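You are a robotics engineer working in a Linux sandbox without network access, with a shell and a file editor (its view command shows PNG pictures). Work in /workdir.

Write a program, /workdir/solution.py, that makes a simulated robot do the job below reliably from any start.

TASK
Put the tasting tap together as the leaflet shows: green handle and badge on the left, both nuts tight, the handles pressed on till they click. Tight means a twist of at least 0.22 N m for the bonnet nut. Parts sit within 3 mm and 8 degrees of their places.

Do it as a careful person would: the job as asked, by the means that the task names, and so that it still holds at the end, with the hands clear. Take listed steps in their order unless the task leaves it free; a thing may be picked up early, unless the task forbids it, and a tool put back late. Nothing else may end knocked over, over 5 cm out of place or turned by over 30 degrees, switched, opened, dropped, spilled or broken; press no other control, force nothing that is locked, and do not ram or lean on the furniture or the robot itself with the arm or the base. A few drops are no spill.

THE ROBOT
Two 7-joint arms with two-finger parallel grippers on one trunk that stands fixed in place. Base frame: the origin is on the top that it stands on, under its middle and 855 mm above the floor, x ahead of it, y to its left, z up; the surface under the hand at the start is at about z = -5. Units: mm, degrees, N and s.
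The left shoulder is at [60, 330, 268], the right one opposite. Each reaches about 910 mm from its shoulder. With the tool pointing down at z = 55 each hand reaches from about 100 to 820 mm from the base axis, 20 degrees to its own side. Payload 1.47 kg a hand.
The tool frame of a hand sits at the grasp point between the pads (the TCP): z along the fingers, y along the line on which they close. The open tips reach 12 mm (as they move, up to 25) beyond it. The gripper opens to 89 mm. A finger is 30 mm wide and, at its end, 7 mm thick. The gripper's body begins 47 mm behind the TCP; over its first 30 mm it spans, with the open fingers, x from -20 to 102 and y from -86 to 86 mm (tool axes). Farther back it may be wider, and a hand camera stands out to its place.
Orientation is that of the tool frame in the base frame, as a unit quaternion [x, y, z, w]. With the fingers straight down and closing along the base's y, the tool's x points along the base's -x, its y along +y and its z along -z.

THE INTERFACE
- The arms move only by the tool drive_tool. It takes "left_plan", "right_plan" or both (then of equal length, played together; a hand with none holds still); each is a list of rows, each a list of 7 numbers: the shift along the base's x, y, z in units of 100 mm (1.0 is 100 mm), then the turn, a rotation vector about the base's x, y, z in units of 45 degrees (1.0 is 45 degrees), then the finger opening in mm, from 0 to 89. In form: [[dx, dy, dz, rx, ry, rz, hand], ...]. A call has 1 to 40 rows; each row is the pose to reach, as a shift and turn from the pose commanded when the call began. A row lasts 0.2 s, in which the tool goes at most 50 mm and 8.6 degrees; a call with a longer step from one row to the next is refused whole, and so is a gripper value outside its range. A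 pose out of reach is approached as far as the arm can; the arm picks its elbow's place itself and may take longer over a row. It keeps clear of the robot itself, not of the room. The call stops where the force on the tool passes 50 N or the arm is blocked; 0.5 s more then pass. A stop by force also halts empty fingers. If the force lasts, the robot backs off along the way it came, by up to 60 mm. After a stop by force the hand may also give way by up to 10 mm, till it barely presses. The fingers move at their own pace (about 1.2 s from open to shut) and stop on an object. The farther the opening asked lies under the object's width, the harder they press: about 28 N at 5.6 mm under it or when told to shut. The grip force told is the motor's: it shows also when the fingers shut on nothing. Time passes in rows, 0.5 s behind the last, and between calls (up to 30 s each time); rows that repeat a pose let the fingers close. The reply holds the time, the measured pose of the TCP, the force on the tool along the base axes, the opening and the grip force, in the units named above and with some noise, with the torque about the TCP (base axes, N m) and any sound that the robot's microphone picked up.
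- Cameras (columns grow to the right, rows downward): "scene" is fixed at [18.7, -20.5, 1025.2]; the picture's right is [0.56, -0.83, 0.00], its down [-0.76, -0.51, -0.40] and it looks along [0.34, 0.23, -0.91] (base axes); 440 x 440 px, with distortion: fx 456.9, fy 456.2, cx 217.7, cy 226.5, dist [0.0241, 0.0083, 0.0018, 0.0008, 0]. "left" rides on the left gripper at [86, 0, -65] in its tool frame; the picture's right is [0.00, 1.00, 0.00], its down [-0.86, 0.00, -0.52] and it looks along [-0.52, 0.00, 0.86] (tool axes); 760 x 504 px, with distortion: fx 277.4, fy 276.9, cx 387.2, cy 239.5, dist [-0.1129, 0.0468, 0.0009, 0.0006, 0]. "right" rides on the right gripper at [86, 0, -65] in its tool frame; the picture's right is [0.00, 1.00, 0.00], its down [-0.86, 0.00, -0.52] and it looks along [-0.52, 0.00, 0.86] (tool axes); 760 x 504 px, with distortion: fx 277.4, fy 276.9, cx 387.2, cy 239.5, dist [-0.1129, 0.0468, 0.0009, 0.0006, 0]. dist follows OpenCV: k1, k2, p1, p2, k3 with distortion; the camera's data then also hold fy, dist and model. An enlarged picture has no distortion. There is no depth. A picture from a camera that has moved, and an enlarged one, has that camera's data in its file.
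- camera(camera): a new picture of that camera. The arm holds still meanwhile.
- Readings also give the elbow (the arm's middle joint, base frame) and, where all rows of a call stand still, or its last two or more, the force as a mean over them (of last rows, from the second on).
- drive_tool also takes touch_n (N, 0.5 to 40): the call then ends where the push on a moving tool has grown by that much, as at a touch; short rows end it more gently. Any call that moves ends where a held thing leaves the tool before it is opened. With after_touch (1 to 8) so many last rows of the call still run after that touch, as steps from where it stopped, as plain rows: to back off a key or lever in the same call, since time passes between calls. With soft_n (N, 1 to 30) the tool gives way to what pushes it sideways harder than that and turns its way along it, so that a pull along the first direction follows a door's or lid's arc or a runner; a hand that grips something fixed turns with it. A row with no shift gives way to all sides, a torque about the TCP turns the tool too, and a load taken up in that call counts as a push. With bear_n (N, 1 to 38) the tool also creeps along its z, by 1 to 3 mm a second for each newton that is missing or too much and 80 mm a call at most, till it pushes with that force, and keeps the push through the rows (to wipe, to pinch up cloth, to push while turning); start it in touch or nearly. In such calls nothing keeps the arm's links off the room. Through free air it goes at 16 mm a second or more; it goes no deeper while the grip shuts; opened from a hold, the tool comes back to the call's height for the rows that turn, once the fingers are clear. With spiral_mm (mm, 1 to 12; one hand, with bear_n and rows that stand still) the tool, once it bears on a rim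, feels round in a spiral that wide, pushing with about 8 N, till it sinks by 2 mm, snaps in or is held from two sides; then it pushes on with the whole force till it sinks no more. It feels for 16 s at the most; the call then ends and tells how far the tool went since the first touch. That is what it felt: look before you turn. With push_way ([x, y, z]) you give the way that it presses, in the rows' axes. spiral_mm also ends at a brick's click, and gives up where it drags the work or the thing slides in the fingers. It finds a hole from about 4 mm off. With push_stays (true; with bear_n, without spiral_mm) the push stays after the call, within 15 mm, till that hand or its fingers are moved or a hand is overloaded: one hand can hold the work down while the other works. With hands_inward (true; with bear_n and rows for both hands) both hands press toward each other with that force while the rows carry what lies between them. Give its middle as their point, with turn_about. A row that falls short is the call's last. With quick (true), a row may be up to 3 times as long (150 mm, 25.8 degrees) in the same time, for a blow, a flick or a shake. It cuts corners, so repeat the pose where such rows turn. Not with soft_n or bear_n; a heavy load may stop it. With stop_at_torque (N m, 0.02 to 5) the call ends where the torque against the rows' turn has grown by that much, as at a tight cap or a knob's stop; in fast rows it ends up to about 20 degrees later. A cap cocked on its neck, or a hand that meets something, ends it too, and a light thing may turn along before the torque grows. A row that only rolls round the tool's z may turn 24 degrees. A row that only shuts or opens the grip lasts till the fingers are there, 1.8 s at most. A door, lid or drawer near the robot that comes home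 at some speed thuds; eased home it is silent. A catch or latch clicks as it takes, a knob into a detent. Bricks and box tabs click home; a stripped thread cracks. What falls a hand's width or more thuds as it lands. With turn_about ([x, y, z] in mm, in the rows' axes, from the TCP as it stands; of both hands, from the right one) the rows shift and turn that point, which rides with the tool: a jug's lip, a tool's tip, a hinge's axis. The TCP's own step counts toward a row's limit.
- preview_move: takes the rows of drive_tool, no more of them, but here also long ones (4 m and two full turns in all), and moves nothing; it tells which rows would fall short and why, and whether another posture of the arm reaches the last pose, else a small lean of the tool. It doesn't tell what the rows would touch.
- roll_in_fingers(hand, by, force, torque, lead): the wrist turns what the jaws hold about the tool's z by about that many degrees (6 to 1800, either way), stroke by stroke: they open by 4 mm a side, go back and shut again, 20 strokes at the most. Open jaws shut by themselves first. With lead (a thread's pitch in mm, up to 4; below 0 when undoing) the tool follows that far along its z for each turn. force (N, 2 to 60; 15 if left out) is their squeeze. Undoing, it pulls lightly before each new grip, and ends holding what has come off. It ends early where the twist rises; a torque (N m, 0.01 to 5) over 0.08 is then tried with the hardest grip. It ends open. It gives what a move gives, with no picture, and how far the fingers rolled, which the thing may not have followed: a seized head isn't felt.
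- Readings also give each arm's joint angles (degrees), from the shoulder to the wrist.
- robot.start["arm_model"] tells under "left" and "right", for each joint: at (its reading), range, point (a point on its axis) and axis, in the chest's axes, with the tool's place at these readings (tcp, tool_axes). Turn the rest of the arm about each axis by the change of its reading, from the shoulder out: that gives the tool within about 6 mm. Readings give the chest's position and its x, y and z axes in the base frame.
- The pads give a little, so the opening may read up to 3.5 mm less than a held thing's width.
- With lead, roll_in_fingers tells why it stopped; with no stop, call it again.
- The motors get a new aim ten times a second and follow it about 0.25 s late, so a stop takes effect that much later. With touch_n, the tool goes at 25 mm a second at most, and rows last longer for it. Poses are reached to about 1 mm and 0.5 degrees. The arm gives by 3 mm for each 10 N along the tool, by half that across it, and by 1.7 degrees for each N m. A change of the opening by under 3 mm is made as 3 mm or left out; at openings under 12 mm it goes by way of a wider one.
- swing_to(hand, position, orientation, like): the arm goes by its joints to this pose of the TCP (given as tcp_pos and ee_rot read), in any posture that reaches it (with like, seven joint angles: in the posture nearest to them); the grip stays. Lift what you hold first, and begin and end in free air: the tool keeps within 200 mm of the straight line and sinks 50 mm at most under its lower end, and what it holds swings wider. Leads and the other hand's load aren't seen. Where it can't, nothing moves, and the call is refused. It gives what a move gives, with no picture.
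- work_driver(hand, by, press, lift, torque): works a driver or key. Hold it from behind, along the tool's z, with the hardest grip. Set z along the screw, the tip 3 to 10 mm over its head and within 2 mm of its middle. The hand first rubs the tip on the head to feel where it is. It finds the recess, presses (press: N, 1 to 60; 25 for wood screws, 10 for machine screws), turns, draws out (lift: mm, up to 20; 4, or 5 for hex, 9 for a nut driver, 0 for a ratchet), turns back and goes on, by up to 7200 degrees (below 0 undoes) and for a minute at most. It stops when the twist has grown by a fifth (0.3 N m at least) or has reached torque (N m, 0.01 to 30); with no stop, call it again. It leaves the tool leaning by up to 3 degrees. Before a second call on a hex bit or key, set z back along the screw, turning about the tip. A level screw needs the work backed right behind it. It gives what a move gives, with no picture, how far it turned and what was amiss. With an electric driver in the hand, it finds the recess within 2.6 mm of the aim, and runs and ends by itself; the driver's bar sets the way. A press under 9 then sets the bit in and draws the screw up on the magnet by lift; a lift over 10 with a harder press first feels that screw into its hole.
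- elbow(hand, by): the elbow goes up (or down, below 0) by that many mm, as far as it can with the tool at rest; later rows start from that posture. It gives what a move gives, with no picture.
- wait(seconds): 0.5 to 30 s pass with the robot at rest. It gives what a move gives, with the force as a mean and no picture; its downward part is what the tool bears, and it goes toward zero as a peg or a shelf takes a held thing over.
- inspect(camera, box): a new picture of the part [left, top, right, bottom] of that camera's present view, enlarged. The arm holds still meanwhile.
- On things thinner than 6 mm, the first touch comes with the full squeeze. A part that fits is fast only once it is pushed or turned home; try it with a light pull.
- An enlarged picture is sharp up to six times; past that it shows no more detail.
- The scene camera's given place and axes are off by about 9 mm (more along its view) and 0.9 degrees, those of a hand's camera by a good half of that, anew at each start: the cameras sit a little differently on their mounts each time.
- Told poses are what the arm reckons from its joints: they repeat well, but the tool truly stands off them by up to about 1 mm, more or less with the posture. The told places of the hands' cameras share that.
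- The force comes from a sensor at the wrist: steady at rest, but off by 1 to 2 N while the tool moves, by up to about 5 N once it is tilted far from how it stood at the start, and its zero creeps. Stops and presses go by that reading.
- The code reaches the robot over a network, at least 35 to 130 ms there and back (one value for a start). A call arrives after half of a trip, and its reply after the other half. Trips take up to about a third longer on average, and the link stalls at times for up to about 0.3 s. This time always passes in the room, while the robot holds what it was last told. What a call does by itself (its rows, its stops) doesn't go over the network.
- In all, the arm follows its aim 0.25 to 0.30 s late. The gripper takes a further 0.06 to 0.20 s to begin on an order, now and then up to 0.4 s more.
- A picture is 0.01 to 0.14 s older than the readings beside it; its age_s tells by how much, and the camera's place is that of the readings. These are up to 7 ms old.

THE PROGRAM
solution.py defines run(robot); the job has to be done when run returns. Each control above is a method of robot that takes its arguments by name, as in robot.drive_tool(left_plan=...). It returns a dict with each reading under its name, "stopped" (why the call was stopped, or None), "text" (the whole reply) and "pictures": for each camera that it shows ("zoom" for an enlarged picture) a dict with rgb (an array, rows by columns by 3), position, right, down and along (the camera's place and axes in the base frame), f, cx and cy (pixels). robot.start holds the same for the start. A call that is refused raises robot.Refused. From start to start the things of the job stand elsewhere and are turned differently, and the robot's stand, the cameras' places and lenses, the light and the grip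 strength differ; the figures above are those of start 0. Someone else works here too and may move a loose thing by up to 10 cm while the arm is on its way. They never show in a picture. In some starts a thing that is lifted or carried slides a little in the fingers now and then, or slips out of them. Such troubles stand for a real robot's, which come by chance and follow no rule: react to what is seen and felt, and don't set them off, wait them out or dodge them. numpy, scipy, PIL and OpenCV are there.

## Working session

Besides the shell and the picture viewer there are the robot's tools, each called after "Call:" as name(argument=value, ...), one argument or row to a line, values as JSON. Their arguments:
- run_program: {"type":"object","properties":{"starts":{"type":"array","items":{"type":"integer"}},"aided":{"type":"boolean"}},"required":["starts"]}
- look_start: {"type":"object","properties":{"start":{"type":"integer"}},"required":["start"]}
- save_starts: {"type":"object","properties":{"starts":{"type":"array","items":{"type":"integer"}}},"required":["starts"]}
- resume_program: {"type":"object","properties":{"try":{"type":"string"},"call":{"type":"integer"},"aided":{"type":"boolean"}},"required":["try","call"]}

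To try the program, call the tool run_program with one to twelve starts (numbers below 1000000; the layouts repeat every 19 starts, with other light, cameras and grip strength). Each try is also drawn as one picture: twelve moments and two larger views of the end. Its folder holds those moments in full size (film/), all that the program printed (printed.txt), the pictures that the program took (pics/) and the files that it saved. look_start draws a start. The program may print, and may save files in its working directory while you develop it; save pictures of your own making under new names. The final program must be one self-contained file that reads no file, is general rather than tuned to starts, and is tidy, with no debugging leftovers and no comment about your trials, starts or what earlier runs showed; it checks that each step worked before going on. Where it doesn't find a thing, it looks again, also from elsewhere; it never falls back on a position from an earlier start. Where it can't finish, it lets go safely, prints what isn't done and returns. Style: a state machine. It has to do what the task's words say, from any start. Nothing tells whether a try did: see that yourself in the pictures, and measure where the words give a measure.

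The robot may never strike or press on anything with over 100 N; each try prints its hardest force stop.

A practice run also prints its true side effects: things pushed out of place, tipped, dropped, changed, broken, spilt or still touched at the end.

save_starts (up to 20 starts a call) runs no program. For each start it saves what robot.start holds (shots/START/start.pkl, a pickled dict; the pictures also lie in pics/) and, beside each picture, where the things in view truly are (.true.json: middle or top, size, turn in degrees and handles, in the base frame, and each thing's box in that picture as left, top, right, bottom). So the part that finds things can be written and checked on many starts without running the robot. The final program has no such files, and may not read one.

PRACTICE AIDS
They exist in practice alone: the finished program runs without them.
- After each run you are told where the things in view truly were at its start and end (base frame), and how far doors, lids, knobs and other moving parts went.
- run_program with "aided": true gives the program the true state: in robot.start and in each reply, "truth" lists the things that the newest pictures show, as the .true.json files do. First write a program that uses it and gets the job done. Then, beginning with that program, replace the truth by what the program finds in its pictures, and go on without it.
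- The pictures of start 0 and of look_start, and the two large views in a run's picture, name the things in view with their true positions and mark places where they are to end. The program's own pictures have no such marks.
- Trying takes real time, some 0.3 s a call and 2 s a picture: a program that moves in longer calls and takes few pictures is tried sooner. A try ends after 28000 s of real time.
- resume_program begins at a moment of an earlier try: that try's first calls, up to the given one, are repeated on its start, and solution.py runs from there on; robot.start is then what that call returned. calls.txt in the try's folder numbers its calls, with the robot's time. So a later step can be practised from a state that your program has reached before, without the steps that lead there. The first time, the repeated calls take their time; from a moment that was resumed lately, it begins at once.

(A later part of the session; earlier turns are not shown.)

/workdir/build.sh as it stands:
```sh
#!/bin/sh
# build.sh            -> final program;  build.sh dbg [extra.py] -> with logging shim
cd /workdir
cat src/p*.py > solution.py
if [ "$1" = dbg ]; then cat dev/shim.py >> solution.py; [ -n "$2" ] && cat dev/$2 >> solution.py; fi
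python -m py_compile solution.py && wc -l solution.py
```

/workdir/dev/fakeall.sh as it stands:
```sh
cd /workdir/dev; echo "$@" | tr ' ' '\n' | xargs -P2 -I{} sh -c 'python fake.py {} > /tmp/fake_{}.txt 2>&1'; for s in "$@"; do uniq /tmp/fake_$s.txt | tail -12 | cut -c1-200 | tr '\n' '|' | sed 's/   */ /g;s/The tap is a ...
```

```bash
cd /workdir && ./build.sh && wc -l solution.py && timeout 570 sh dev/fakeall.sh 0 1 2 3 4 5 6 7 8 9 10 11 12 13 14 15 16 17 18 2>&1 | tail -60
```

```text
1811 solution.py
1811 solution.py
0: OK| robot 663 s, cpu 40 s, calls 433|
1: HIDDEN insert green handle NUT 0.0|OK| robot 685 s, cpu 42 s, calls 433|
2: HIDDEN insert green handle NUT 0.23|OK| robot 703 s, cpu 50 s, calls 442|
3: OK| robot 666 s, cpu 41 s, calls 429|
4: OK| robot 663 s, cpu 42 s, calls 426|
5: HIDDEN insert green handle NUT 0.0|OK| robot 681 s, cpu 44 s, calls 435|
6: OK| robot 668 s, cpu 45 s, calls 432|
7: HIDDEN insert green handle NUT 0.0|OK| robot 693 s, cpu 42 s, calls 440|
8: OK| robot 686 s, cpu 48 s, calls 436|
9: HIDDEN insert white handle NUT 0.25|OK| robot 769 s, cpu 88 s, calls 485|
10: OK| robot 688 s, cpu 44 s, calls 439|
11: OK| robot 669 s, cpu 41 s, calls 428|
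12: OK| robot 672 s, cpu 42 s, calls 430|
13: OK| robot 653 s, cpu 44 s, calls 422|
14: OK| robot 657 s, cpu 44 s, calls 424|
15: HIDDEN insert white handle NUT 0.0|OK| robot 741 s, cpu 101 s, calls 466|
16: OK| robot 670 s, cpu 44 s, calls 431|
17: OK| robot 671 s, cpu 47 s, calls 429|
18: OK| robot 672 s, cpu 45 s, calls 434|
```

```bash
cd /workdir && cat src/p0_geom.py src/p1_kit.py src/p3_arm.py
```

```text
"""Assembles the tasting tap: drip grid, levers, seal rings, bonnet nuts, badges, handles.

Parts are found by their colour and measured by fitting their outlines to enlarged pictures of the
hand cameras. Grasps and arm postures are chosen with a model of the arms and of the work place.
Poses are 4 x 4 matrices in the base frame; units are mm, degrees and newtons.
"""
from dataclasses import dataclass, field, replace
from enum import Enum, auto
from functools import cached_property
from itertools import accumulate, chain, islice, pairwise, product
from operator import itemgetter

import cv2
import numpy as np
from scipy.optimize import least_squares
from scipy.spatial.transform import Rotation

# ---------------------------------------------------------------- geometry

EYE = np.eye(4)
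UP = np.array([0.0, 0.0, 1.0])


def twist(v):
    """Pose(s) from a shift and a rotation vector."""
    v = np.asarray(v, float)
    m = np.tile(EYE, v.shape[:-1] + (1, 1))
    turns = Rotation.from_rotvec(v[..., 3:].reshape(-1, 3), degrees=True)
    m[..., :3, :3] = turns.as_matrix().reshape(v.shape[:-1] + (3, 3))
    m[..., :3, 3] = v[..., :3]
    return m


def shift(x=0.0, y=0.0, z=0.0):
    return twist([x, y, z, 0, 0, 0])


def turn(x=0.0, y=0.0, z=0.0):
    return twist([0, 0, 0, x, y, z])


def inv(m):
    return np.linalg.inv(m)


def place(m):
    return m[..., :3, 3]


def apply(m, points):
    return np.asarray(points, float) @ np.swapaxes(m[..., :3, :3], -1, -2) + m[..., None, :3, 3]


def along(m, z):
    """The point at height z on a pose's own axis."""
    return place(m) + z * m[..., :3, 2]


def unit(v):
    return v / np.maximum(np.linalg.norm(v, axis=-1, keepdims=True), 1e-9)


def wrap(degrees):
    return (degrees + 180) % 360 - 180


def heading(v):
    return np.degrees(np.arctan2(v[..., 1], v[..., 0]))


def angle(a, b):
    return np.degrees(np.arccos(np.clip(np.sum(a * b, -1), -1, 1)))


def step_between(a, b):
    """Shift and rotation vector, in the base's axes, that lead from pose a to pose b."""
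    return np.r_[place(b) - place(a), Rotation.from_matrix(b[:3, :3] @ a[:3, :3].T).as_rotvec(degrees=True)]


def stepped(m, step):
    out = turn(*step[3:]) @ m
    out[:3, 3] = place(m) + step[:3]
    return out


def spread(a, b, spacing, least=2):
    """Evenly spaced points from a to b."""
    return np.linspace(a, b, max(least, int(np.linalg.norm(np.subtract(b, a)) / spacing) + 2))


def hoops(*circles, count=8):
    """Points on circles round the z axis, given as (radius, z)."""
    a = np.arange(count) * 2 * np.pi / count
    return np.concatenate([np.c_[r * np.cos(a), r * np.sin(a), np.full(count, z)] for r, z in circles])


class Lathe:
    """A turned body: its outline as (radius, z) pairs, its sharp rims and the radius of its bore."""

    def __init__(self, outline, rims, bore=0.0, at=EYE):
        self.outline, self.rims, self.bore, self.at = np.array(outline, float), rims, bore, at

    def edges(self, eye):
        """Points on the rims and on the silhouette seen from eye, and the edges' directions there."""
        eye = apply(inv(self.at), [eye])[0]
        points, ways = [], []
        for r, z in self.rims:
            a = np.linspace(0, 2 * np.pi, int(24 + 2 * r), endpoint=False)
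            points.append(np.c_[r * np.cos(a), r * np.sin(a), np.full_like(a, z)])
            ways.append(np.c_[-np.sin(a), np.cos(a), 0 * a])
        for (r0, z0), (r1, z1) in pairwise(self.outline):
            cos = (r0 + (r1 - r0) / (z1 - z0) * (eye[2] - z0)) / max(np.hypot(*eye[:2]), 1e-6)
            for side in (-1, 1) if abs(cos) < 0.95 else ():
                a = np.arctan2(eye[1], eye[0]) + side * np.arccos(cos)
                ends = np.array([[r * np.cos(a), r * np.sin(a), z] for r, z in ((r0, z0), (r1, z1))])
                points.append(spread(*ends, 2.5, 10 if z1 - z0 > 5 else 4)[1:-1])
                ways.append(np.tile(unit(ends[1] - ends[0]), (len(points[-1]), 1)))
        return apply(self.at, np.concatenate(points)), np.concatenate(ways) @ self.at[:3, :3].T

    def hides(self, points, eye):
        points, eye = apply(inv(self.at), points), apply(inv(self.at), [eye])
        p = points[:, None] + unit(eye - points)[:, None] * np.geomspace(0.4, 90, 30)[:, None]
        r = np.hypot(p[..., 0], p[..., 1])
        outer = np.interp(p[..., 2], self.outline[:, 1], self.outline[:, 0], left=0, right=0)
        return ((r < outer - 0.1) & (r > self.bore - 0.1)).any(1)

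    def dots(self, spacing):
        return apply(self.at, hoops(*np.concatenate([spread(a, b, spacing) for a, b in pairwise(self.outline)]), count=16))


class Block:
    """A box between two corners."""
    DENSITY = 6, 8      # spacing and least number of the points on an edge

    def __init__(self, low, high):
        self.low, self.high = np.minimum(low, high).astype(float), np.maximum(low, high).astype(float)

    def sides(self):
        corners = list(product(*zip(self.low, self.high)))
        return sorted({(a, b) for a in corners for b in corners if a < b and sum(np.not_equal(a, b)) == 1})

    @cached_property
    def wire(self):
        rows = [spread(a, b, *self.DENSITY)[1:-1] for a, b in self.sides()]
        return np.concatenate(rows), np.concatenate([np.tile(unit(r[1] - r[0]), (len(r), 1)) for r in rows])

    def edges(self, eye):
        return self.wire

    def hides(self, points, eye):
        way = unit(eye - points) + 1e-9
        a, b = (self.low - points) / way, (self.high - points) / way
        return np.maximum(a, b).min(1) > np.maximum(np.minimum(a, b).max(1), 0) + 0.2

    def dots(self, spacing):
        return np.unique(np.concatenate([spread(a, b, spacing) for a, b in self.sides()]), axis=0)


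class Slat(Block):
    """A flat box, of which only the face towards the eye shows clear edges."""
    DENSITY = 11, 5

    def edges(self, eye):
        points, ways = self.wire
        near = points[:, 2] == np.clip(eye[2], self.low[2], self.high[2])
        return points[near], ways[near]


def fingertip(width):
    """How far the finger tips reach beyond the TCP at an opening."""
    return np.sqrt(55 ** 2 - ((width - 18) / 2) ** 2) - 30


def fingers(width):
    """Pads, finger backs and knuckles in the tool frame."""
    tip, y = fingertip(width), width / 2
    knuckle = np.interp(width, [0, 30, 89], [55, 70, 86])
    return [Block((-x, side * y0, z0), (x, side * y1, z1)) for side in (-1, 1) for x, y0, y1, z0, z1 in (
        (15, y, y + 7, tip - 10, tip), (15, y, y + 14, tip - 42, tip - 10),
        (18, y + 6, y + 30, tip - 60, tip - 36), (18, y + 20, knuckle, -85, tip - 55))]


SHUT_PADS = Block((-15, -7, fingertip(0) - 20), (15, 7, fingertip(0))).dots(1)
WRIST = 250     # how far it lies behind the TCP
PALM = Block((-20, -53, -165), (26, 53, -47))
HAND = [PALM, Block((-59, -22, -130), (-20, 22, -86)), Block((76, -15, -106), (114, 15, -66)), Block((26, -8, -140), (80, 8, -98))]
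HAND_BALLS = np.array([(0, 0, -10, 60), (0, 0, -75, 90), (0, 0, -135, 65), (90, 0, -90, 35)], float)


# ---------------------------------------------------------------- the kit
# The tower's frame has its origin on the board under the tower, x away from the robot and y to the left.

ALL_ROUND = tuple(range(0, 360, 15))


@dataclass(eq=False)
class Shape:
    """What a thing looks like. Its frame has its foot at the origin and z along its axis."""
    colour: str
    bodies: list
    core: np.ndarray                                # points that show its colour from any side
    balls: np.ndarray                               # (x, y, z, radius), covering it
    rests: list = field(default_factory=list)       # ways it can lie on a flat top: (tilt, turns about the vertical)
    perches: list = field(default_factory=list)     # the same for where it lies on an edge or leans
    echoes: list = field(default_factory=list)      # moves after which it looks much the same
    grain: float = 0.3                              # its finest detail that counts
    lying: object = None                            # what it looks like on its side, if that differs

    def __post_init__(self):
        self.balls = np.array(self.balls, float)
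        self.middle = self.core[:, 2].mean()
        self.extent = np.concatenate([body.dots(20) for body in self.bodies])
        self.size = np.ptp(self.extent, axis=0).max()

    def look(self, pose):
        return self.lying if self.lying and abs(pose[2, 2]) < 0.7 else self

    def resting(self, tilt, way):
        """The pose in which it lies on z = 0 with its core over the origin, tilted and then turned about the vertical."""
        pose = turn(z=way) @ tilt @ shift(z=-self.middle)
        return shift(z=-apply(pose, self.extent)[:, 2].min()) @ pose


@dataclass(eq=False)
class Part:
    """A loose part, by how much it may differ from this pose, and how well it was seen."""
    shape: Shape
    pose: np.ndarray
    sigma: tuple
    score: float = 0.0

    @property
    def middle(self):
        return along(self.pose, self.shape.middle)

    @property
    def balls(self):
        return moved(self.pose, self.shape.balls)


def rod(a, b, radius, spacing=1.1):
    centres = spread(a, b, spacing * radius)
    return np.c_[centres, np.full(len(centres), radius)]


def moved(pose, balls):
    centres = apply(pose, balls[:, :3])
    return np.concatenate([centres, np.broadcast_to(balls[:, 3:], centres.shape[:-1] + (1,))], -1)


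def handle_shape(colour):
    body = Lathe([(8.85, 0), (8.9, 18.2), (13.45, 70), (13.35, 77.7), (8.87, 83.8)], [(8.85, 0), (8.9, 18.2), (8.87, 83.8)])
    return Shape(colour, [body], hoops((7, 24), (8, 40), (10, 56), (11.5, 72), (8, 82)),
                 [(0, 0, z, r) for z, r in ((5, 10), (17, 10), (30, 11), (44, 12.5), (58, 13.5), (73, 15))],
                 [(EYE, [0]), (turn(y=86), range(0, 360, 10))], [(turn(y=tilt), ALL_ROUND) for tilt in (70, 110)],
                 [shift(z=100) @ turn(x=180)])


def badge_shape(colour):
    face = shift(z=40.4) @ turn(y=90)
    disc = Lathe([(22.7, -4), (23.4, -3), (23.4, 3), (22.7, 4)], [(22.9, -4), (22.9, 4)], at=face)
    return Shape(colour, [disc, Block((-3, -8, 0), (3, 8, 19))], apply(face, hoops((21.5, -2), (19, 2))),
                 np.c_[np.r_[apply(face, hoops((17, 0))), [(0, 0, 40), (0, 0, 8)]], np.full(10, 8)],
                 [(turn(y=90), range(0, 360, 30))], [(tilt, range(0, 360, 20)) for tilt in (turn(x=60), turn(y=50))],
                 [face @ turn(z=spin) @ inv(face) for spin in range(30, 360, 30)])


SLATS = np.linspace(-80.5, 80.5, 15)
COLLAR = Shape("brass", [Lathe([(10.9, 0), (10.9, 16)], [(10.9, 16), (8.15, 16)], 8.3)], hoops((9.6, 16), (9.6, 12)), [(0, 0, 7, 13)])
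COLLARS = Shape("brass", [Lathe([(10.9, 0), (10.9, 16)], [(10.9, 16), (8.15, 16)], 8.3, shift(y=y)) for y in (-57.5, 57.5)],
                np.concatenate([COLLAR.core + [0, y, 0] for y in (-57.5, 57.5)]), [])
GRID = Shape("black", [Slat((-37, y - 3, 5), (37, y + 3, 10)) for y in SLATS] + [Block((x, -84, 0), (x + 7, 84, 5)) for x in (-37, 30)]
             + [Block((-15, -4, 10), (15, 4, 30))], np.array(list(product((-32, 0, 32), SLATS, [8]))),
             list(product((-27, -9, 9, 27), np.linspace(-74, 74, 9), [5], [12])) + [(0, 0, 18, 16)],
             [(EYE, range(-90, 90, 10)), (turn(x=166), ALL_ROUND)], [(tilt, ALL_ROUND) for tilt in (turn(x=18), turn(y=45), turn(y=90))],
             [shift(y=y) for y in (-23, -11.5, 11.5, 23)] + [shift(x=-5), shift(x=5), shift(z=15) @ turn(x=180)], 0.5)
SHINE = Shape("white", [Lathe([(5, 0), (5, 30), (3.2, 31), (3.2, 74.9)], [(4.5, 0), (2.6, 74.9)])],       # its flanks mirror the ground
              hoops((3, 4), (3, 16), (3, 28), (1.5, 45), (1.5, 60), (1.5, 72)), [])
LEVER = Shape("steel", [Lathe([(4.5, 0), (6.27, 1.5), (6.27, 29.8), (3.94, 31.9), (3.94, 71.5), (2.6, 74.9)],
                              [(6.27, 1.5), (6.27, 29.8), (3.94, 31.9), (2.6, 74.9)])],
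              hoops((5.3, 31), (2, 45), (2, 60), (2, 75)), np.r_[rod((0, 0, 5), (0, 0, 28), 7.5), rod((0, 0, 36), (0, 0, 71), 5)],
              [(EYE, [0]), (turn(y=90), range(0, 360, 10))], [], [shift(z=75) @ turn(x=180), shift(z=-12), shift(z=12)], lying=SHINE)
STEM = Shape("steel", [Lathe([(3.94, 32), (3.94, 71.5), (2.6, 74.9)], [(2.6, 74.9)])], hoops((2, 45), (2, 60), (2, 75)), [])
SLOT = Shape("steel", [Block((-x, -y, 14), (x, y, 14)) for x, y in ((7.05, 12.25), (4.85, 9.85))], hoops((6, 14)), [])
RING = Shape("red", [Lathe([(9.73, 0), (9.73, 6)], [(9.73, 0), (9.73, 6), (5.27, 6)], 5.4)], hoops((8.5, 6), (7, 6), (8.5, 2)),
             [(0, 0, 1, 10.5)], [(EYE, [0])], [(turn(y=90), range(0, 180, 30))])
NUT = Shape("brass", [Lathe([(17.1, 0), (17.1, 20)], [(17.1, 0), (17.1, 20), (4.57, 20), (11, 0), (12.3, 0)], 4.7)],
            hoops((15, 20), (8, 20), (15, 6)), [(0, 0, 8, 19)], [(EYE, [0]), (turn(y=90), ALL_ROUND), (turn(y=180), [0])],
            [(turn(y=25), [way]) for way in (90, 180, 270)], [shift(z=20) @ turn(x=180)])
HANDLES = {colour: handle_shape(colour) for colour in ("green", "white")}
BADGES = {colour: badge_shape(colour) for colour in ("green", "white")}

TAPS = {"left": shift(-30, 57.5), "right": shift(-30, -57.5)}
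SLOTS = {"left": shift(60, 27, 190), "right": shift(60, -27, 190)}
COLOURS = {"left": "green", "right": "white"}
TRAY = shift(-55.5, 0, 12)
COLLAR_Z, LEVER_Z, RING_Z, NUT_Z, HANDLE_Z = 176, 160, 192, 182, 217
BOARD = (-165, -340), (155, 340)
BOARD_COLOUR = (0.77, 1.0, 1.25)
BASE = (-100, -100), (100, 100)
RAIL, LEAFLET_END = 140, -125
CUPS, RING_PEGS = [(-10, 190, 0), (-10, 280, 0)], [(-95, 190, 12), (-95, 280, 12)]
RACKS, HANDLE_PEGS = [(90, -170, 0), (90, -255, 0)], [(-10, -170, 0), (-10, -255, 0)]
HOLDERS = {LEVER: CUPS, RING: RING_PEGS, **dict.fromkeys(BADGES.values(), RACKS), **dict.fromkeys(HANDLES.values(), HANDLE_PEGS)}
HOLDER_BALLS = np.array([(x, y, z, r) for spots, z, r in ((CUPS, 8, 16), (RING_PEGS, 8, 10), (RACKS, 8, 15), (HANDLE_PEGS, 8, 6), (HANDLE_PEGS, 18, 6))
                         for x, y, _ in spots], float)
LEFT_PARTS = (GRID, LEVER, RING)        # laid out on the left of the tower
THREAD_PITCH, NUT_TORQUE = 2.0, 0.32
TALL = 25       # a part with its core higher than this stands only upright, and safely only in a holder


@dataclass(eq=False)
class Hold:
    """A way to hold a part: the tool's pose in the part's frame, the width between the pads and a cost."""
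    grip: np.ndarray
    width: float
    cost: float
    seats: bool = True      # whether the part can be put in like this


def holds(width, leans, *pads, skews=(EYE,), best=-4, seats=True):
    """Holds across a part's axis, leaning either way (below 0 the camera is low), and skewed about where the pads touch.
    Each of pads gives that height on the part, how far it lies from the finger tips and from their middle line, and a cost."""
    return [Hold(shift(z=height) @ skew @ turn(x=180) @ turn(y=lean) @ shift(-aside, 0, bite - fingertip(width)),
                 width, cost + abs(lean - best) / 25, seats)
            for (height, bite, offset, cost), skew in product(pads, skews)
            for aside, lean in product({offset, -offset}, {*leans, *(-a for a in leans)})]


@dataclass(eq=False)
class Handling:
    """How a kind of part is taken and put in."""
    holds: list
    spins: tuple            # turns about its axis that leave it as it is
    way_in: list            # places that it passes on its way to the seat, from the seat
    enough: float = 2.0     # how far above its resting place it may be let go
    proud: float = 0.0      # how far above its seat it rests till it is fastened
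    squeeze: float = 0.0    # the opening asked for while it is held

    def alike(self, grip):
        """The grips that can't be told from this one."""
        return np.array([turn(z=spin) @ grip for spin in self.spins])

    def reversal(self, grips, taken):
        """A cost for putting a part that isn't round in with its back to the front."""
        return 4.0 * (self.spins != ALL_ROUND) * (np.abs(grips - taken).max((-1, -2)) > 0.1)


TAKE_GRID = Handling(holds(8, (12, 16), (24, 4.5, 13, 0)) + holds(8, (6,), (24, 8, 19, 1)) + holds(8, (0,), (24, 10, 23, 2.5))
                     + holds(8, (0,), (24, 10, 0, 0), seats=False) + holds(8, (35, 55), (24, 5, 10, 0), seats=False)
                     + holds(74, (0, 180), (5, 8, 0, 0), (5, 3, 0, 2), seats=False,
                             skews=[shift(y=y) @ turn(z=90) for y in range(-60, 61, 30)]),
                     (0, 180), [(-44, 0, 80), (0, 0, 50)], enough=3)
TAKE_LEVER = Handling(holds(8, (0, 15, 30), (62, 12, 0, 0)) + holds(8, (45, 60), (50, 3, 12, 0), (68, 3, 12, 1))
                      + holds(8, (90,), (52, 3.5, 0, 0), (75, 3.5, 0, 1)) + holds(12.5, (90,), (15, 3.5, 0, 0), seats=False)
                      + holds(12.5, (60, 120, 140), (20, 3, 12, 0), seats=False),
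                      ALL_ROUND, [(0, 0, 56)], enough=4)
TAKE_RING = Handling(holds(19, (0, 10, 20, 30, 38), (3, 5, 0, 0), (3, 2, 0, 0.5), (3, 1.5, 11, 1.5), (3, 0.5, 12, 2))
                     + holds(19, (50,), (3, 3, 11, 2), (3, 1, 12.5, 2)), ALL_ROUND, [(0, 0, 60)], enough=12, squeeze=18)
TAKE_NUT = Handling(holds(34.5, (0, 12, 24, 45), (13, 9, 0, 0), (15, 5, 0, 0.4), (12, 9, 6, 0.6))
                    + holds(34.5, (45, 60, 90, 120, 135), (10, 6, 9, 0.5)), ALL_ROUND, [(0, 0, 66)], proud=6)
TAKE_BADGE = Handling(holds(8, (0, 12, 24, 40), (46, 12, 0, 0), skews=[turn(z=90)], best=-24)
                      + holds(8, (60, 85, 110, 135), (40.4, 6, 0, 1), skews=[turn(z=90)])
                      + holds(47, (40, 55, 70, 90, 110, 125, 140), (40.4, 1.5, 12, 3), skews=[turn(x=a) for a in range(-45, 46, 15)])
                      + holds(16, (90,), (1, 2.5, 0, 0), seats=False) + holds(16, (45, 60, 120, 135), (6, 1.5, 12, 1), seats=False)
                      + holds(64, (55, 70, 90, 110, 125), (32, 1.5, 11, 2), skews=[turn(x=90), turn(x=-90)], seats=False),
                      (0, 180), [(0, 0, 36)])
TAKE_HANDLE = Handling(holds(26.5, (0, 12, 24), (72, 20, 0, 0)) + holds(26.5, (45, 58, 72), (72, 7, 8, 0), (55, 5, 9, 1.5))
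                       + holds(26.5, (86,), *((z, 8, 0, abs(z - 70) / 20) for z in (81, 72, 62, 50, 38)))
                       + holds(22, (86, 116, 135), (30, 5, 0, 0), (12, 5, 0, 1), (30, 4, 10, 0), seats=False)
                       + holds(84, (0, 7.5), *((42, bite, aside, 6 - bite) for bite, aside in ((1, 0), (1, 7), (-1, 7), (-3, 7))),
                               skews=[turn(x=90), turn(x=-90)], seats=False),
                       ALL_ROUND, [(0, 0, 36)], enough=4, proud=1)


@dataclass(eq=False)
class Step:
    name: str
    shape: Shape
    handling: Handling
    seat: np.ndarray        # where the part ends, in the tower's frame
    landmark: tuple = None  # the shape that shows where the seat is, and its height over the seat
    tap: str = None

    @property
    def shown(self):
        """What is seen of the part on its seat."""
        return STEM if self.shape is LEVER else self.shape


def leaflet():
    """The steps in the leaflet's order."""
    steps = [Step("drip grid", GRID, TAKE_GRID, TRAY)]
    for name, shape, handling, z, below, below_z in (("lever", LEVER, TAKE_LEVER, LEVER_Z, COLLAR, COLLAR_Z),
                                                     ("seal ring", RING, TAKE_RING, RING_Z, COLLAR, COLLAR_Z),
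                                                     ("bonnet nut", NUT, TAKE_NUT, NUT_Z, RING, RING_Z)):
        steps += [Step(f"{side} {name}", shape, handling, TAPS[side] @ shift(z=z), (below, below_z - z), side) for side in TAPS]
    steps += [Step(f"{colour} badge", BADGES[colour], TAKE_BADGE, SLOTS[side], (SLOT, 0)) for side, colour in COLOURS.items()]
    return steps + [Step(f"{colour} handle", HANDLES[colour], TAKE_HANDLE, TAPS[side] @ shift(z=HANDLE_Z), (NUT, NUT_Z - HANDLE_Z), side)
                    for side, colour in COLOURS.items()]


# ---------------------------------------------------------------- the arms

class Trouble(Exception):
    """A step didn't go as it should."""


class Chain:
    """Kinematics of one arm, for many postures at once."""

    def __init__(self, start, side):
        model = start["arm_model"][side]
        chest = EYE.copy()
        chest[:3] = np.transpose([*start["chest axes"], start["chest position"]])
        self.zero = np.array(model["at"], float)
        self.points = apply(chest, model["point"])
        self.axes = unit(np.array(model["axis"], float)) @ chest[:3, :3].T
        self.tool = chest @ np.r_[np.transpose([*model["tool_axes"], model["tcp"]]), EYE[3:]]
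        self.limits = np.array(model["range"], float) + [4, -4]
        self.limits[3] = 45, 179        # the arm is never stretched out
        self.limits[5, 1] = 135         # the camera keeps off the forearm

    def forward(self, q):
        """Tool poses, and a point on and the direction of each joint's axis."""
        m = np.tile(EYE, (len(q), 1, 1))
        points, axes = [], []
        for point, axis, turned in zip(self.points, self.axes, (q - self.zero).T):
            points.append(m[:, :3, :3] @ point + place(m))
            axes.append(m[:, :3, :3] @ axis)
            joint = twist(turned[:, None] * np.r_[0, 0, 0, axis])
            joint[:, :3, 3] = point - joint[:, :3, :3] @ point
            m = m @ joint
        return m @ self.tool, np.stack(points, 1), np.stack(axes, 1)

    def follow(self, q, goals, free=1, rounds=3):
        """The least joint motion that takes the tools to goals, as the controller makes it; NaN if there is none."""
        lost = np.isnan(q).any(1)
        q = np.where(lost[:, None], self.zero, q)
        for _ in range(rounds + 1):
            tool, points, axes = self.forward(q)
            turned = Rotation.from_matrix(goals[..., :3, :3] @ np.swapaxes(tool[:, :3, :3], 1, 2)).as_rotvec()
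            error = np.c_[place(goals) - place(tool), 200 * turned]
            slopes = np.concatenate([np.cross(axes, place(tool)[:, None] - points), 200 * axes], 2).swapaxes(1, 2) * free
            pull = np.linalg.solve(slopes @ slopes.swapaxes(1, 2) + 25 * np.eye(6), error[..., None])
            step = np.degrees(slopes.swapaxes(1, 2) @ pull)[..., 0]
            q = q + step / np.maximum(1, np.abs(step[:, :6]).max(1, keepdims=True) / 25)
        return np.where((lost | (np.linalg.norm(error, axis=1) > 1))[:, None], np.nan, q)

    def postures(self, goals):
        """For each goal, postures with the elbow at several places."""
        seeds = np.array([[0, -20, elbow, 120, 0, 60, 0] for elbow in (0, -20, 20, -42, 42, -65, 65)], float)
        q = np.tile(seeds, (len(goals), 1))
        goals = np.repeat(goals, len(seeds), 0)
        q[:, 0] = self.axes[0, 2] * heading(along(goals, -WRIST) - self.points[0]) - q[:, 2]
        tool, _, axes = self.forward(q)
        have, want = tool[:, :3, 0], goals[:, :3, 0]
        q[:, 6] = np.degrees(np.arctan2((np.cross(have, want) * axes[:, 6]).sum(1), (have * want).sum(1)))
        return wrap(self.follow(q, goals, [1, 1, 0, 1, 1, 1, 1], 10)).reshape(-1, len(seeds), 7)

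    def slack(self, q):
        """Degrees left to the nearest joint limit, or to where the folded arm meets its own shoulder."""
        fold = np.minimum(np.interp(q[..., 2], [20, 35, 46, 65], [179, 173, 168, 162]), np.interp(np.abs(q[..., 4]), [30, 120], [179, 169]))
        slack = np.minimum(q - self.limits[:, 0], self.limits[:, 1] - q).min(-1)
        return np.nan_to_num(np.minimum(slack, fold - q[..., 3]), nan=-90.0)

    def links(self, q):
        """Balls (x, y, z, radius) that cover the arm, from the shoulder to the flange."""
        tool, points, axes = self.forward(q)
        shoulder, elbow, wrist = points[:, 1], points[:, 3], points[:, 5]
        upper = unit(points[:, 2] - shoulder)
        fore = axes[:, 4] * np.sign((axes[:, 4] * (wrist - elbow)).sum(1, keepdims=True))
        cover = [(shoulder + 95 * axes[:, 1], 52), (shoulder + 95 * axes[:, 1] + 100 * upper, 50), (shoulder, 58),
                 (shoulder + 130 * upper, 55), (shoulder + 220 * upper, 52), (elbow, 58), (elbow + 95 * axes[:, 3], 54),
                 ((elbow + wrist) / 2 - 85 * fore + 65 * axes[:, 3], 54), (wrist - 170 * fore, 58),
                 (wrist - 110 * fore, 52), (wrist - 55 * fore, 52), (wrist, 56), (wrist - 55 * axes[:, 5], 50),
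                 (along(tool, -WRIST) - 50 * axes[:, 5], 54), (along(tool, -WRIST), 58), (along(tool, -185), 50)]
        return np.stack([np.c_[centre, np.full(len(q), r)] for centre, r in cover], 1)


class Arm:
    """One arm with its gripper and camera. It keeps track of the commanded pose, which the rows refer to."""

    def __init__(self, robot, side):
        self.robot, self.side = robot, side
        self.sign = 1 if side == "left" else -1
        self.chain = Chain(robot.start, side)
        self.mount, self.tower, self.gains = EYE, EYE, 1.0
        self.sounds = ""
        self.read(robot.start)
        self.camera_on_tool = inv(self.tool) @ View(robot.start["pictures"][side]).told
        self.aim, self.opening = self.tool, min(self.width, 89.0)

    @property
    def release(self):
        """The opening at which the fingers are clear of what they hold."""
        return min(self.width + 14, 89.0)

    def read(self, reply):
        self.tool = twist([*reply[self.side + "_tcp_pos"], *Rotation.from_quat(reply[self.side + "_ee_rot"]).as_rotvec(degrees=True)])
        self.q = np.array(reply[self.side + "_joint angles"], float)
        self.force = np.array(reply[self.side + "_ft_force"], float)
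        self.width = reply[self.side + "_width"]
        self.sounds += str(reply.get("heard", ""))
        self.still = False
        return reply["stopped"]

    def drive(self, steps, **options):
        rows = [[*(step[:3] / 100), *(step[3:] / 45), self.opening] for step in np.array(steps, float)]
        return self.read(self.robot.drive_tool(**{self.side + "_plan": np.array(rows).tolist()}, **options))

    def line(self, goal, stride=35.0, touch=None):
        """Goes straight to goal, at most stride mm a row. Returns why it stopped short, if it did."""
        step = step_between(self.aim, goal)
        count = int(np.clip(np.ceil(max(np.linalg.norm(step[:3]) / stride, np.linalg.norm(step[3:]) / 7)), 1, 40))
        return self.trace(np.linspace(0 * step, step, count + 1)[1:], touch)

    def trace(self, steps, touch=None):
        """Goes through steps from the commanded pose, one a row."""
        stopped, step = self.drive(steps, **({"touch_n": touch} if touch else {})), steps[-1]
        done = (place(self.tool) - place(self.aim)) @ step[:3] / max(step[:3] @ step[:3], 1e-9) if stopped and touch else 1
        self.aim = stepped(self.aim, done * step)
        if np.linalg.norm(place(self.tool) - place(self.aim)) > 2 and (stopped or np.linalg.norm(self.force) < 6):
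            self.aim = self.tool
        return stopped

    def bear(self, force, **options):
        """Presses straight down with that force."""
        self.drive(np.zeros((8, 6)), bear_n=force, push_way=[0, 0, -1], **options)
        self.aim = self.tool

    def lift(self, height, stride=25.0):
        return self.line(shift(z=height) @ self.aim, stride)

    def swing(self, q):
        goal = self.chain.forward(q[None])[0][0]
        turned = Rotation.from_matrix(goal[:3, :3])
        stopped = self.read(self.robot.swing_to(hand=self.side, position=place(goal).tolist(),
                                                orientation=turned.as_quat().tolist(), like=q.tolist()))
        self.aim = self.tool if stopped else twist([*place(goal), *turned.as_rotvec(degrees=True)])
        return stopped

    def grip(self, opening):
        """Sets the opening and waits till the fingers stand still."""
        self.opening = opening
        for _ in range(4):
            before = self.width
            self.drive(np.zeros((2, 6)))
            if abs(self.width - opening) < 1 or abs(self.width - before) < 0.4:
                break

    def settle(self):
        """Lets the hand come to rest, as a picture is a little older than the pose told with it."""
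        if not self.still:
            self.read(self.robot.wait(seconds=0.5))
            self.still = True

    def camera(self):
        self.settle()
        return View(self.robot.camera(camera=self.side)["pictures"][self.side], self.mount, self.tool, self.width, self.gains)

    def lens(self):
        """The camera's present geometry, without taking a picture."""
        view = View(self.robot.start["pictures"][self.side], EYE, self.tool, self.width)
        view.pose = self.tool @ self.camera_on_tool @ self.mount
        view.eye = place(view.pose)
        return view

    def zoom(self, points, margin):
        """An enlarged picture of points and of margin mm round them."""
        self.settle()
        lens = self.lens()
        uv = lens.project((np.asarray(points)[:, None] + margin * np.r_[lens.pose[:3, :2].T, -lens.pose[:3, :2].T]).reshape(-1, 3))
        low, high = np.clip(uv.min(0), 0, lens.size), np.clip(uv.max(0), 0, lens.size)
        half = lens.size * np.clip(((high - low) / lens.size).max(), 1 / 6, 0.98) / 2
        middle = np.clip((low + high) / 2, half, lens.size - half)
        reply = self.robot.inspect(camera=self.side, box=[int(v) for v in (*(middle - half), *(middle + half))])
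        return View(reply["pictures"]["zoom"], self.mount, self.tool, self.width, self.gains)

    def measure(self, shape, guess, *sigmas, pivot=None):
        """Fits a shape near a guess. Each further, wider sigma is believed only if it fits clearly better."""
        view = self.zoom(apply(guess, shape.extent), 2 * max(sigmas[-1][:3]) + 3)
        fits = [Fitter(view, shape, guess, sigma, pivot).fit(4) for sigma in sigmas]
        return fits[np.argmax([fit.score * min(fit.points / fits[0].points, 1) - 0.06 * rank for rank, fit in enumerate(fits)])]
```

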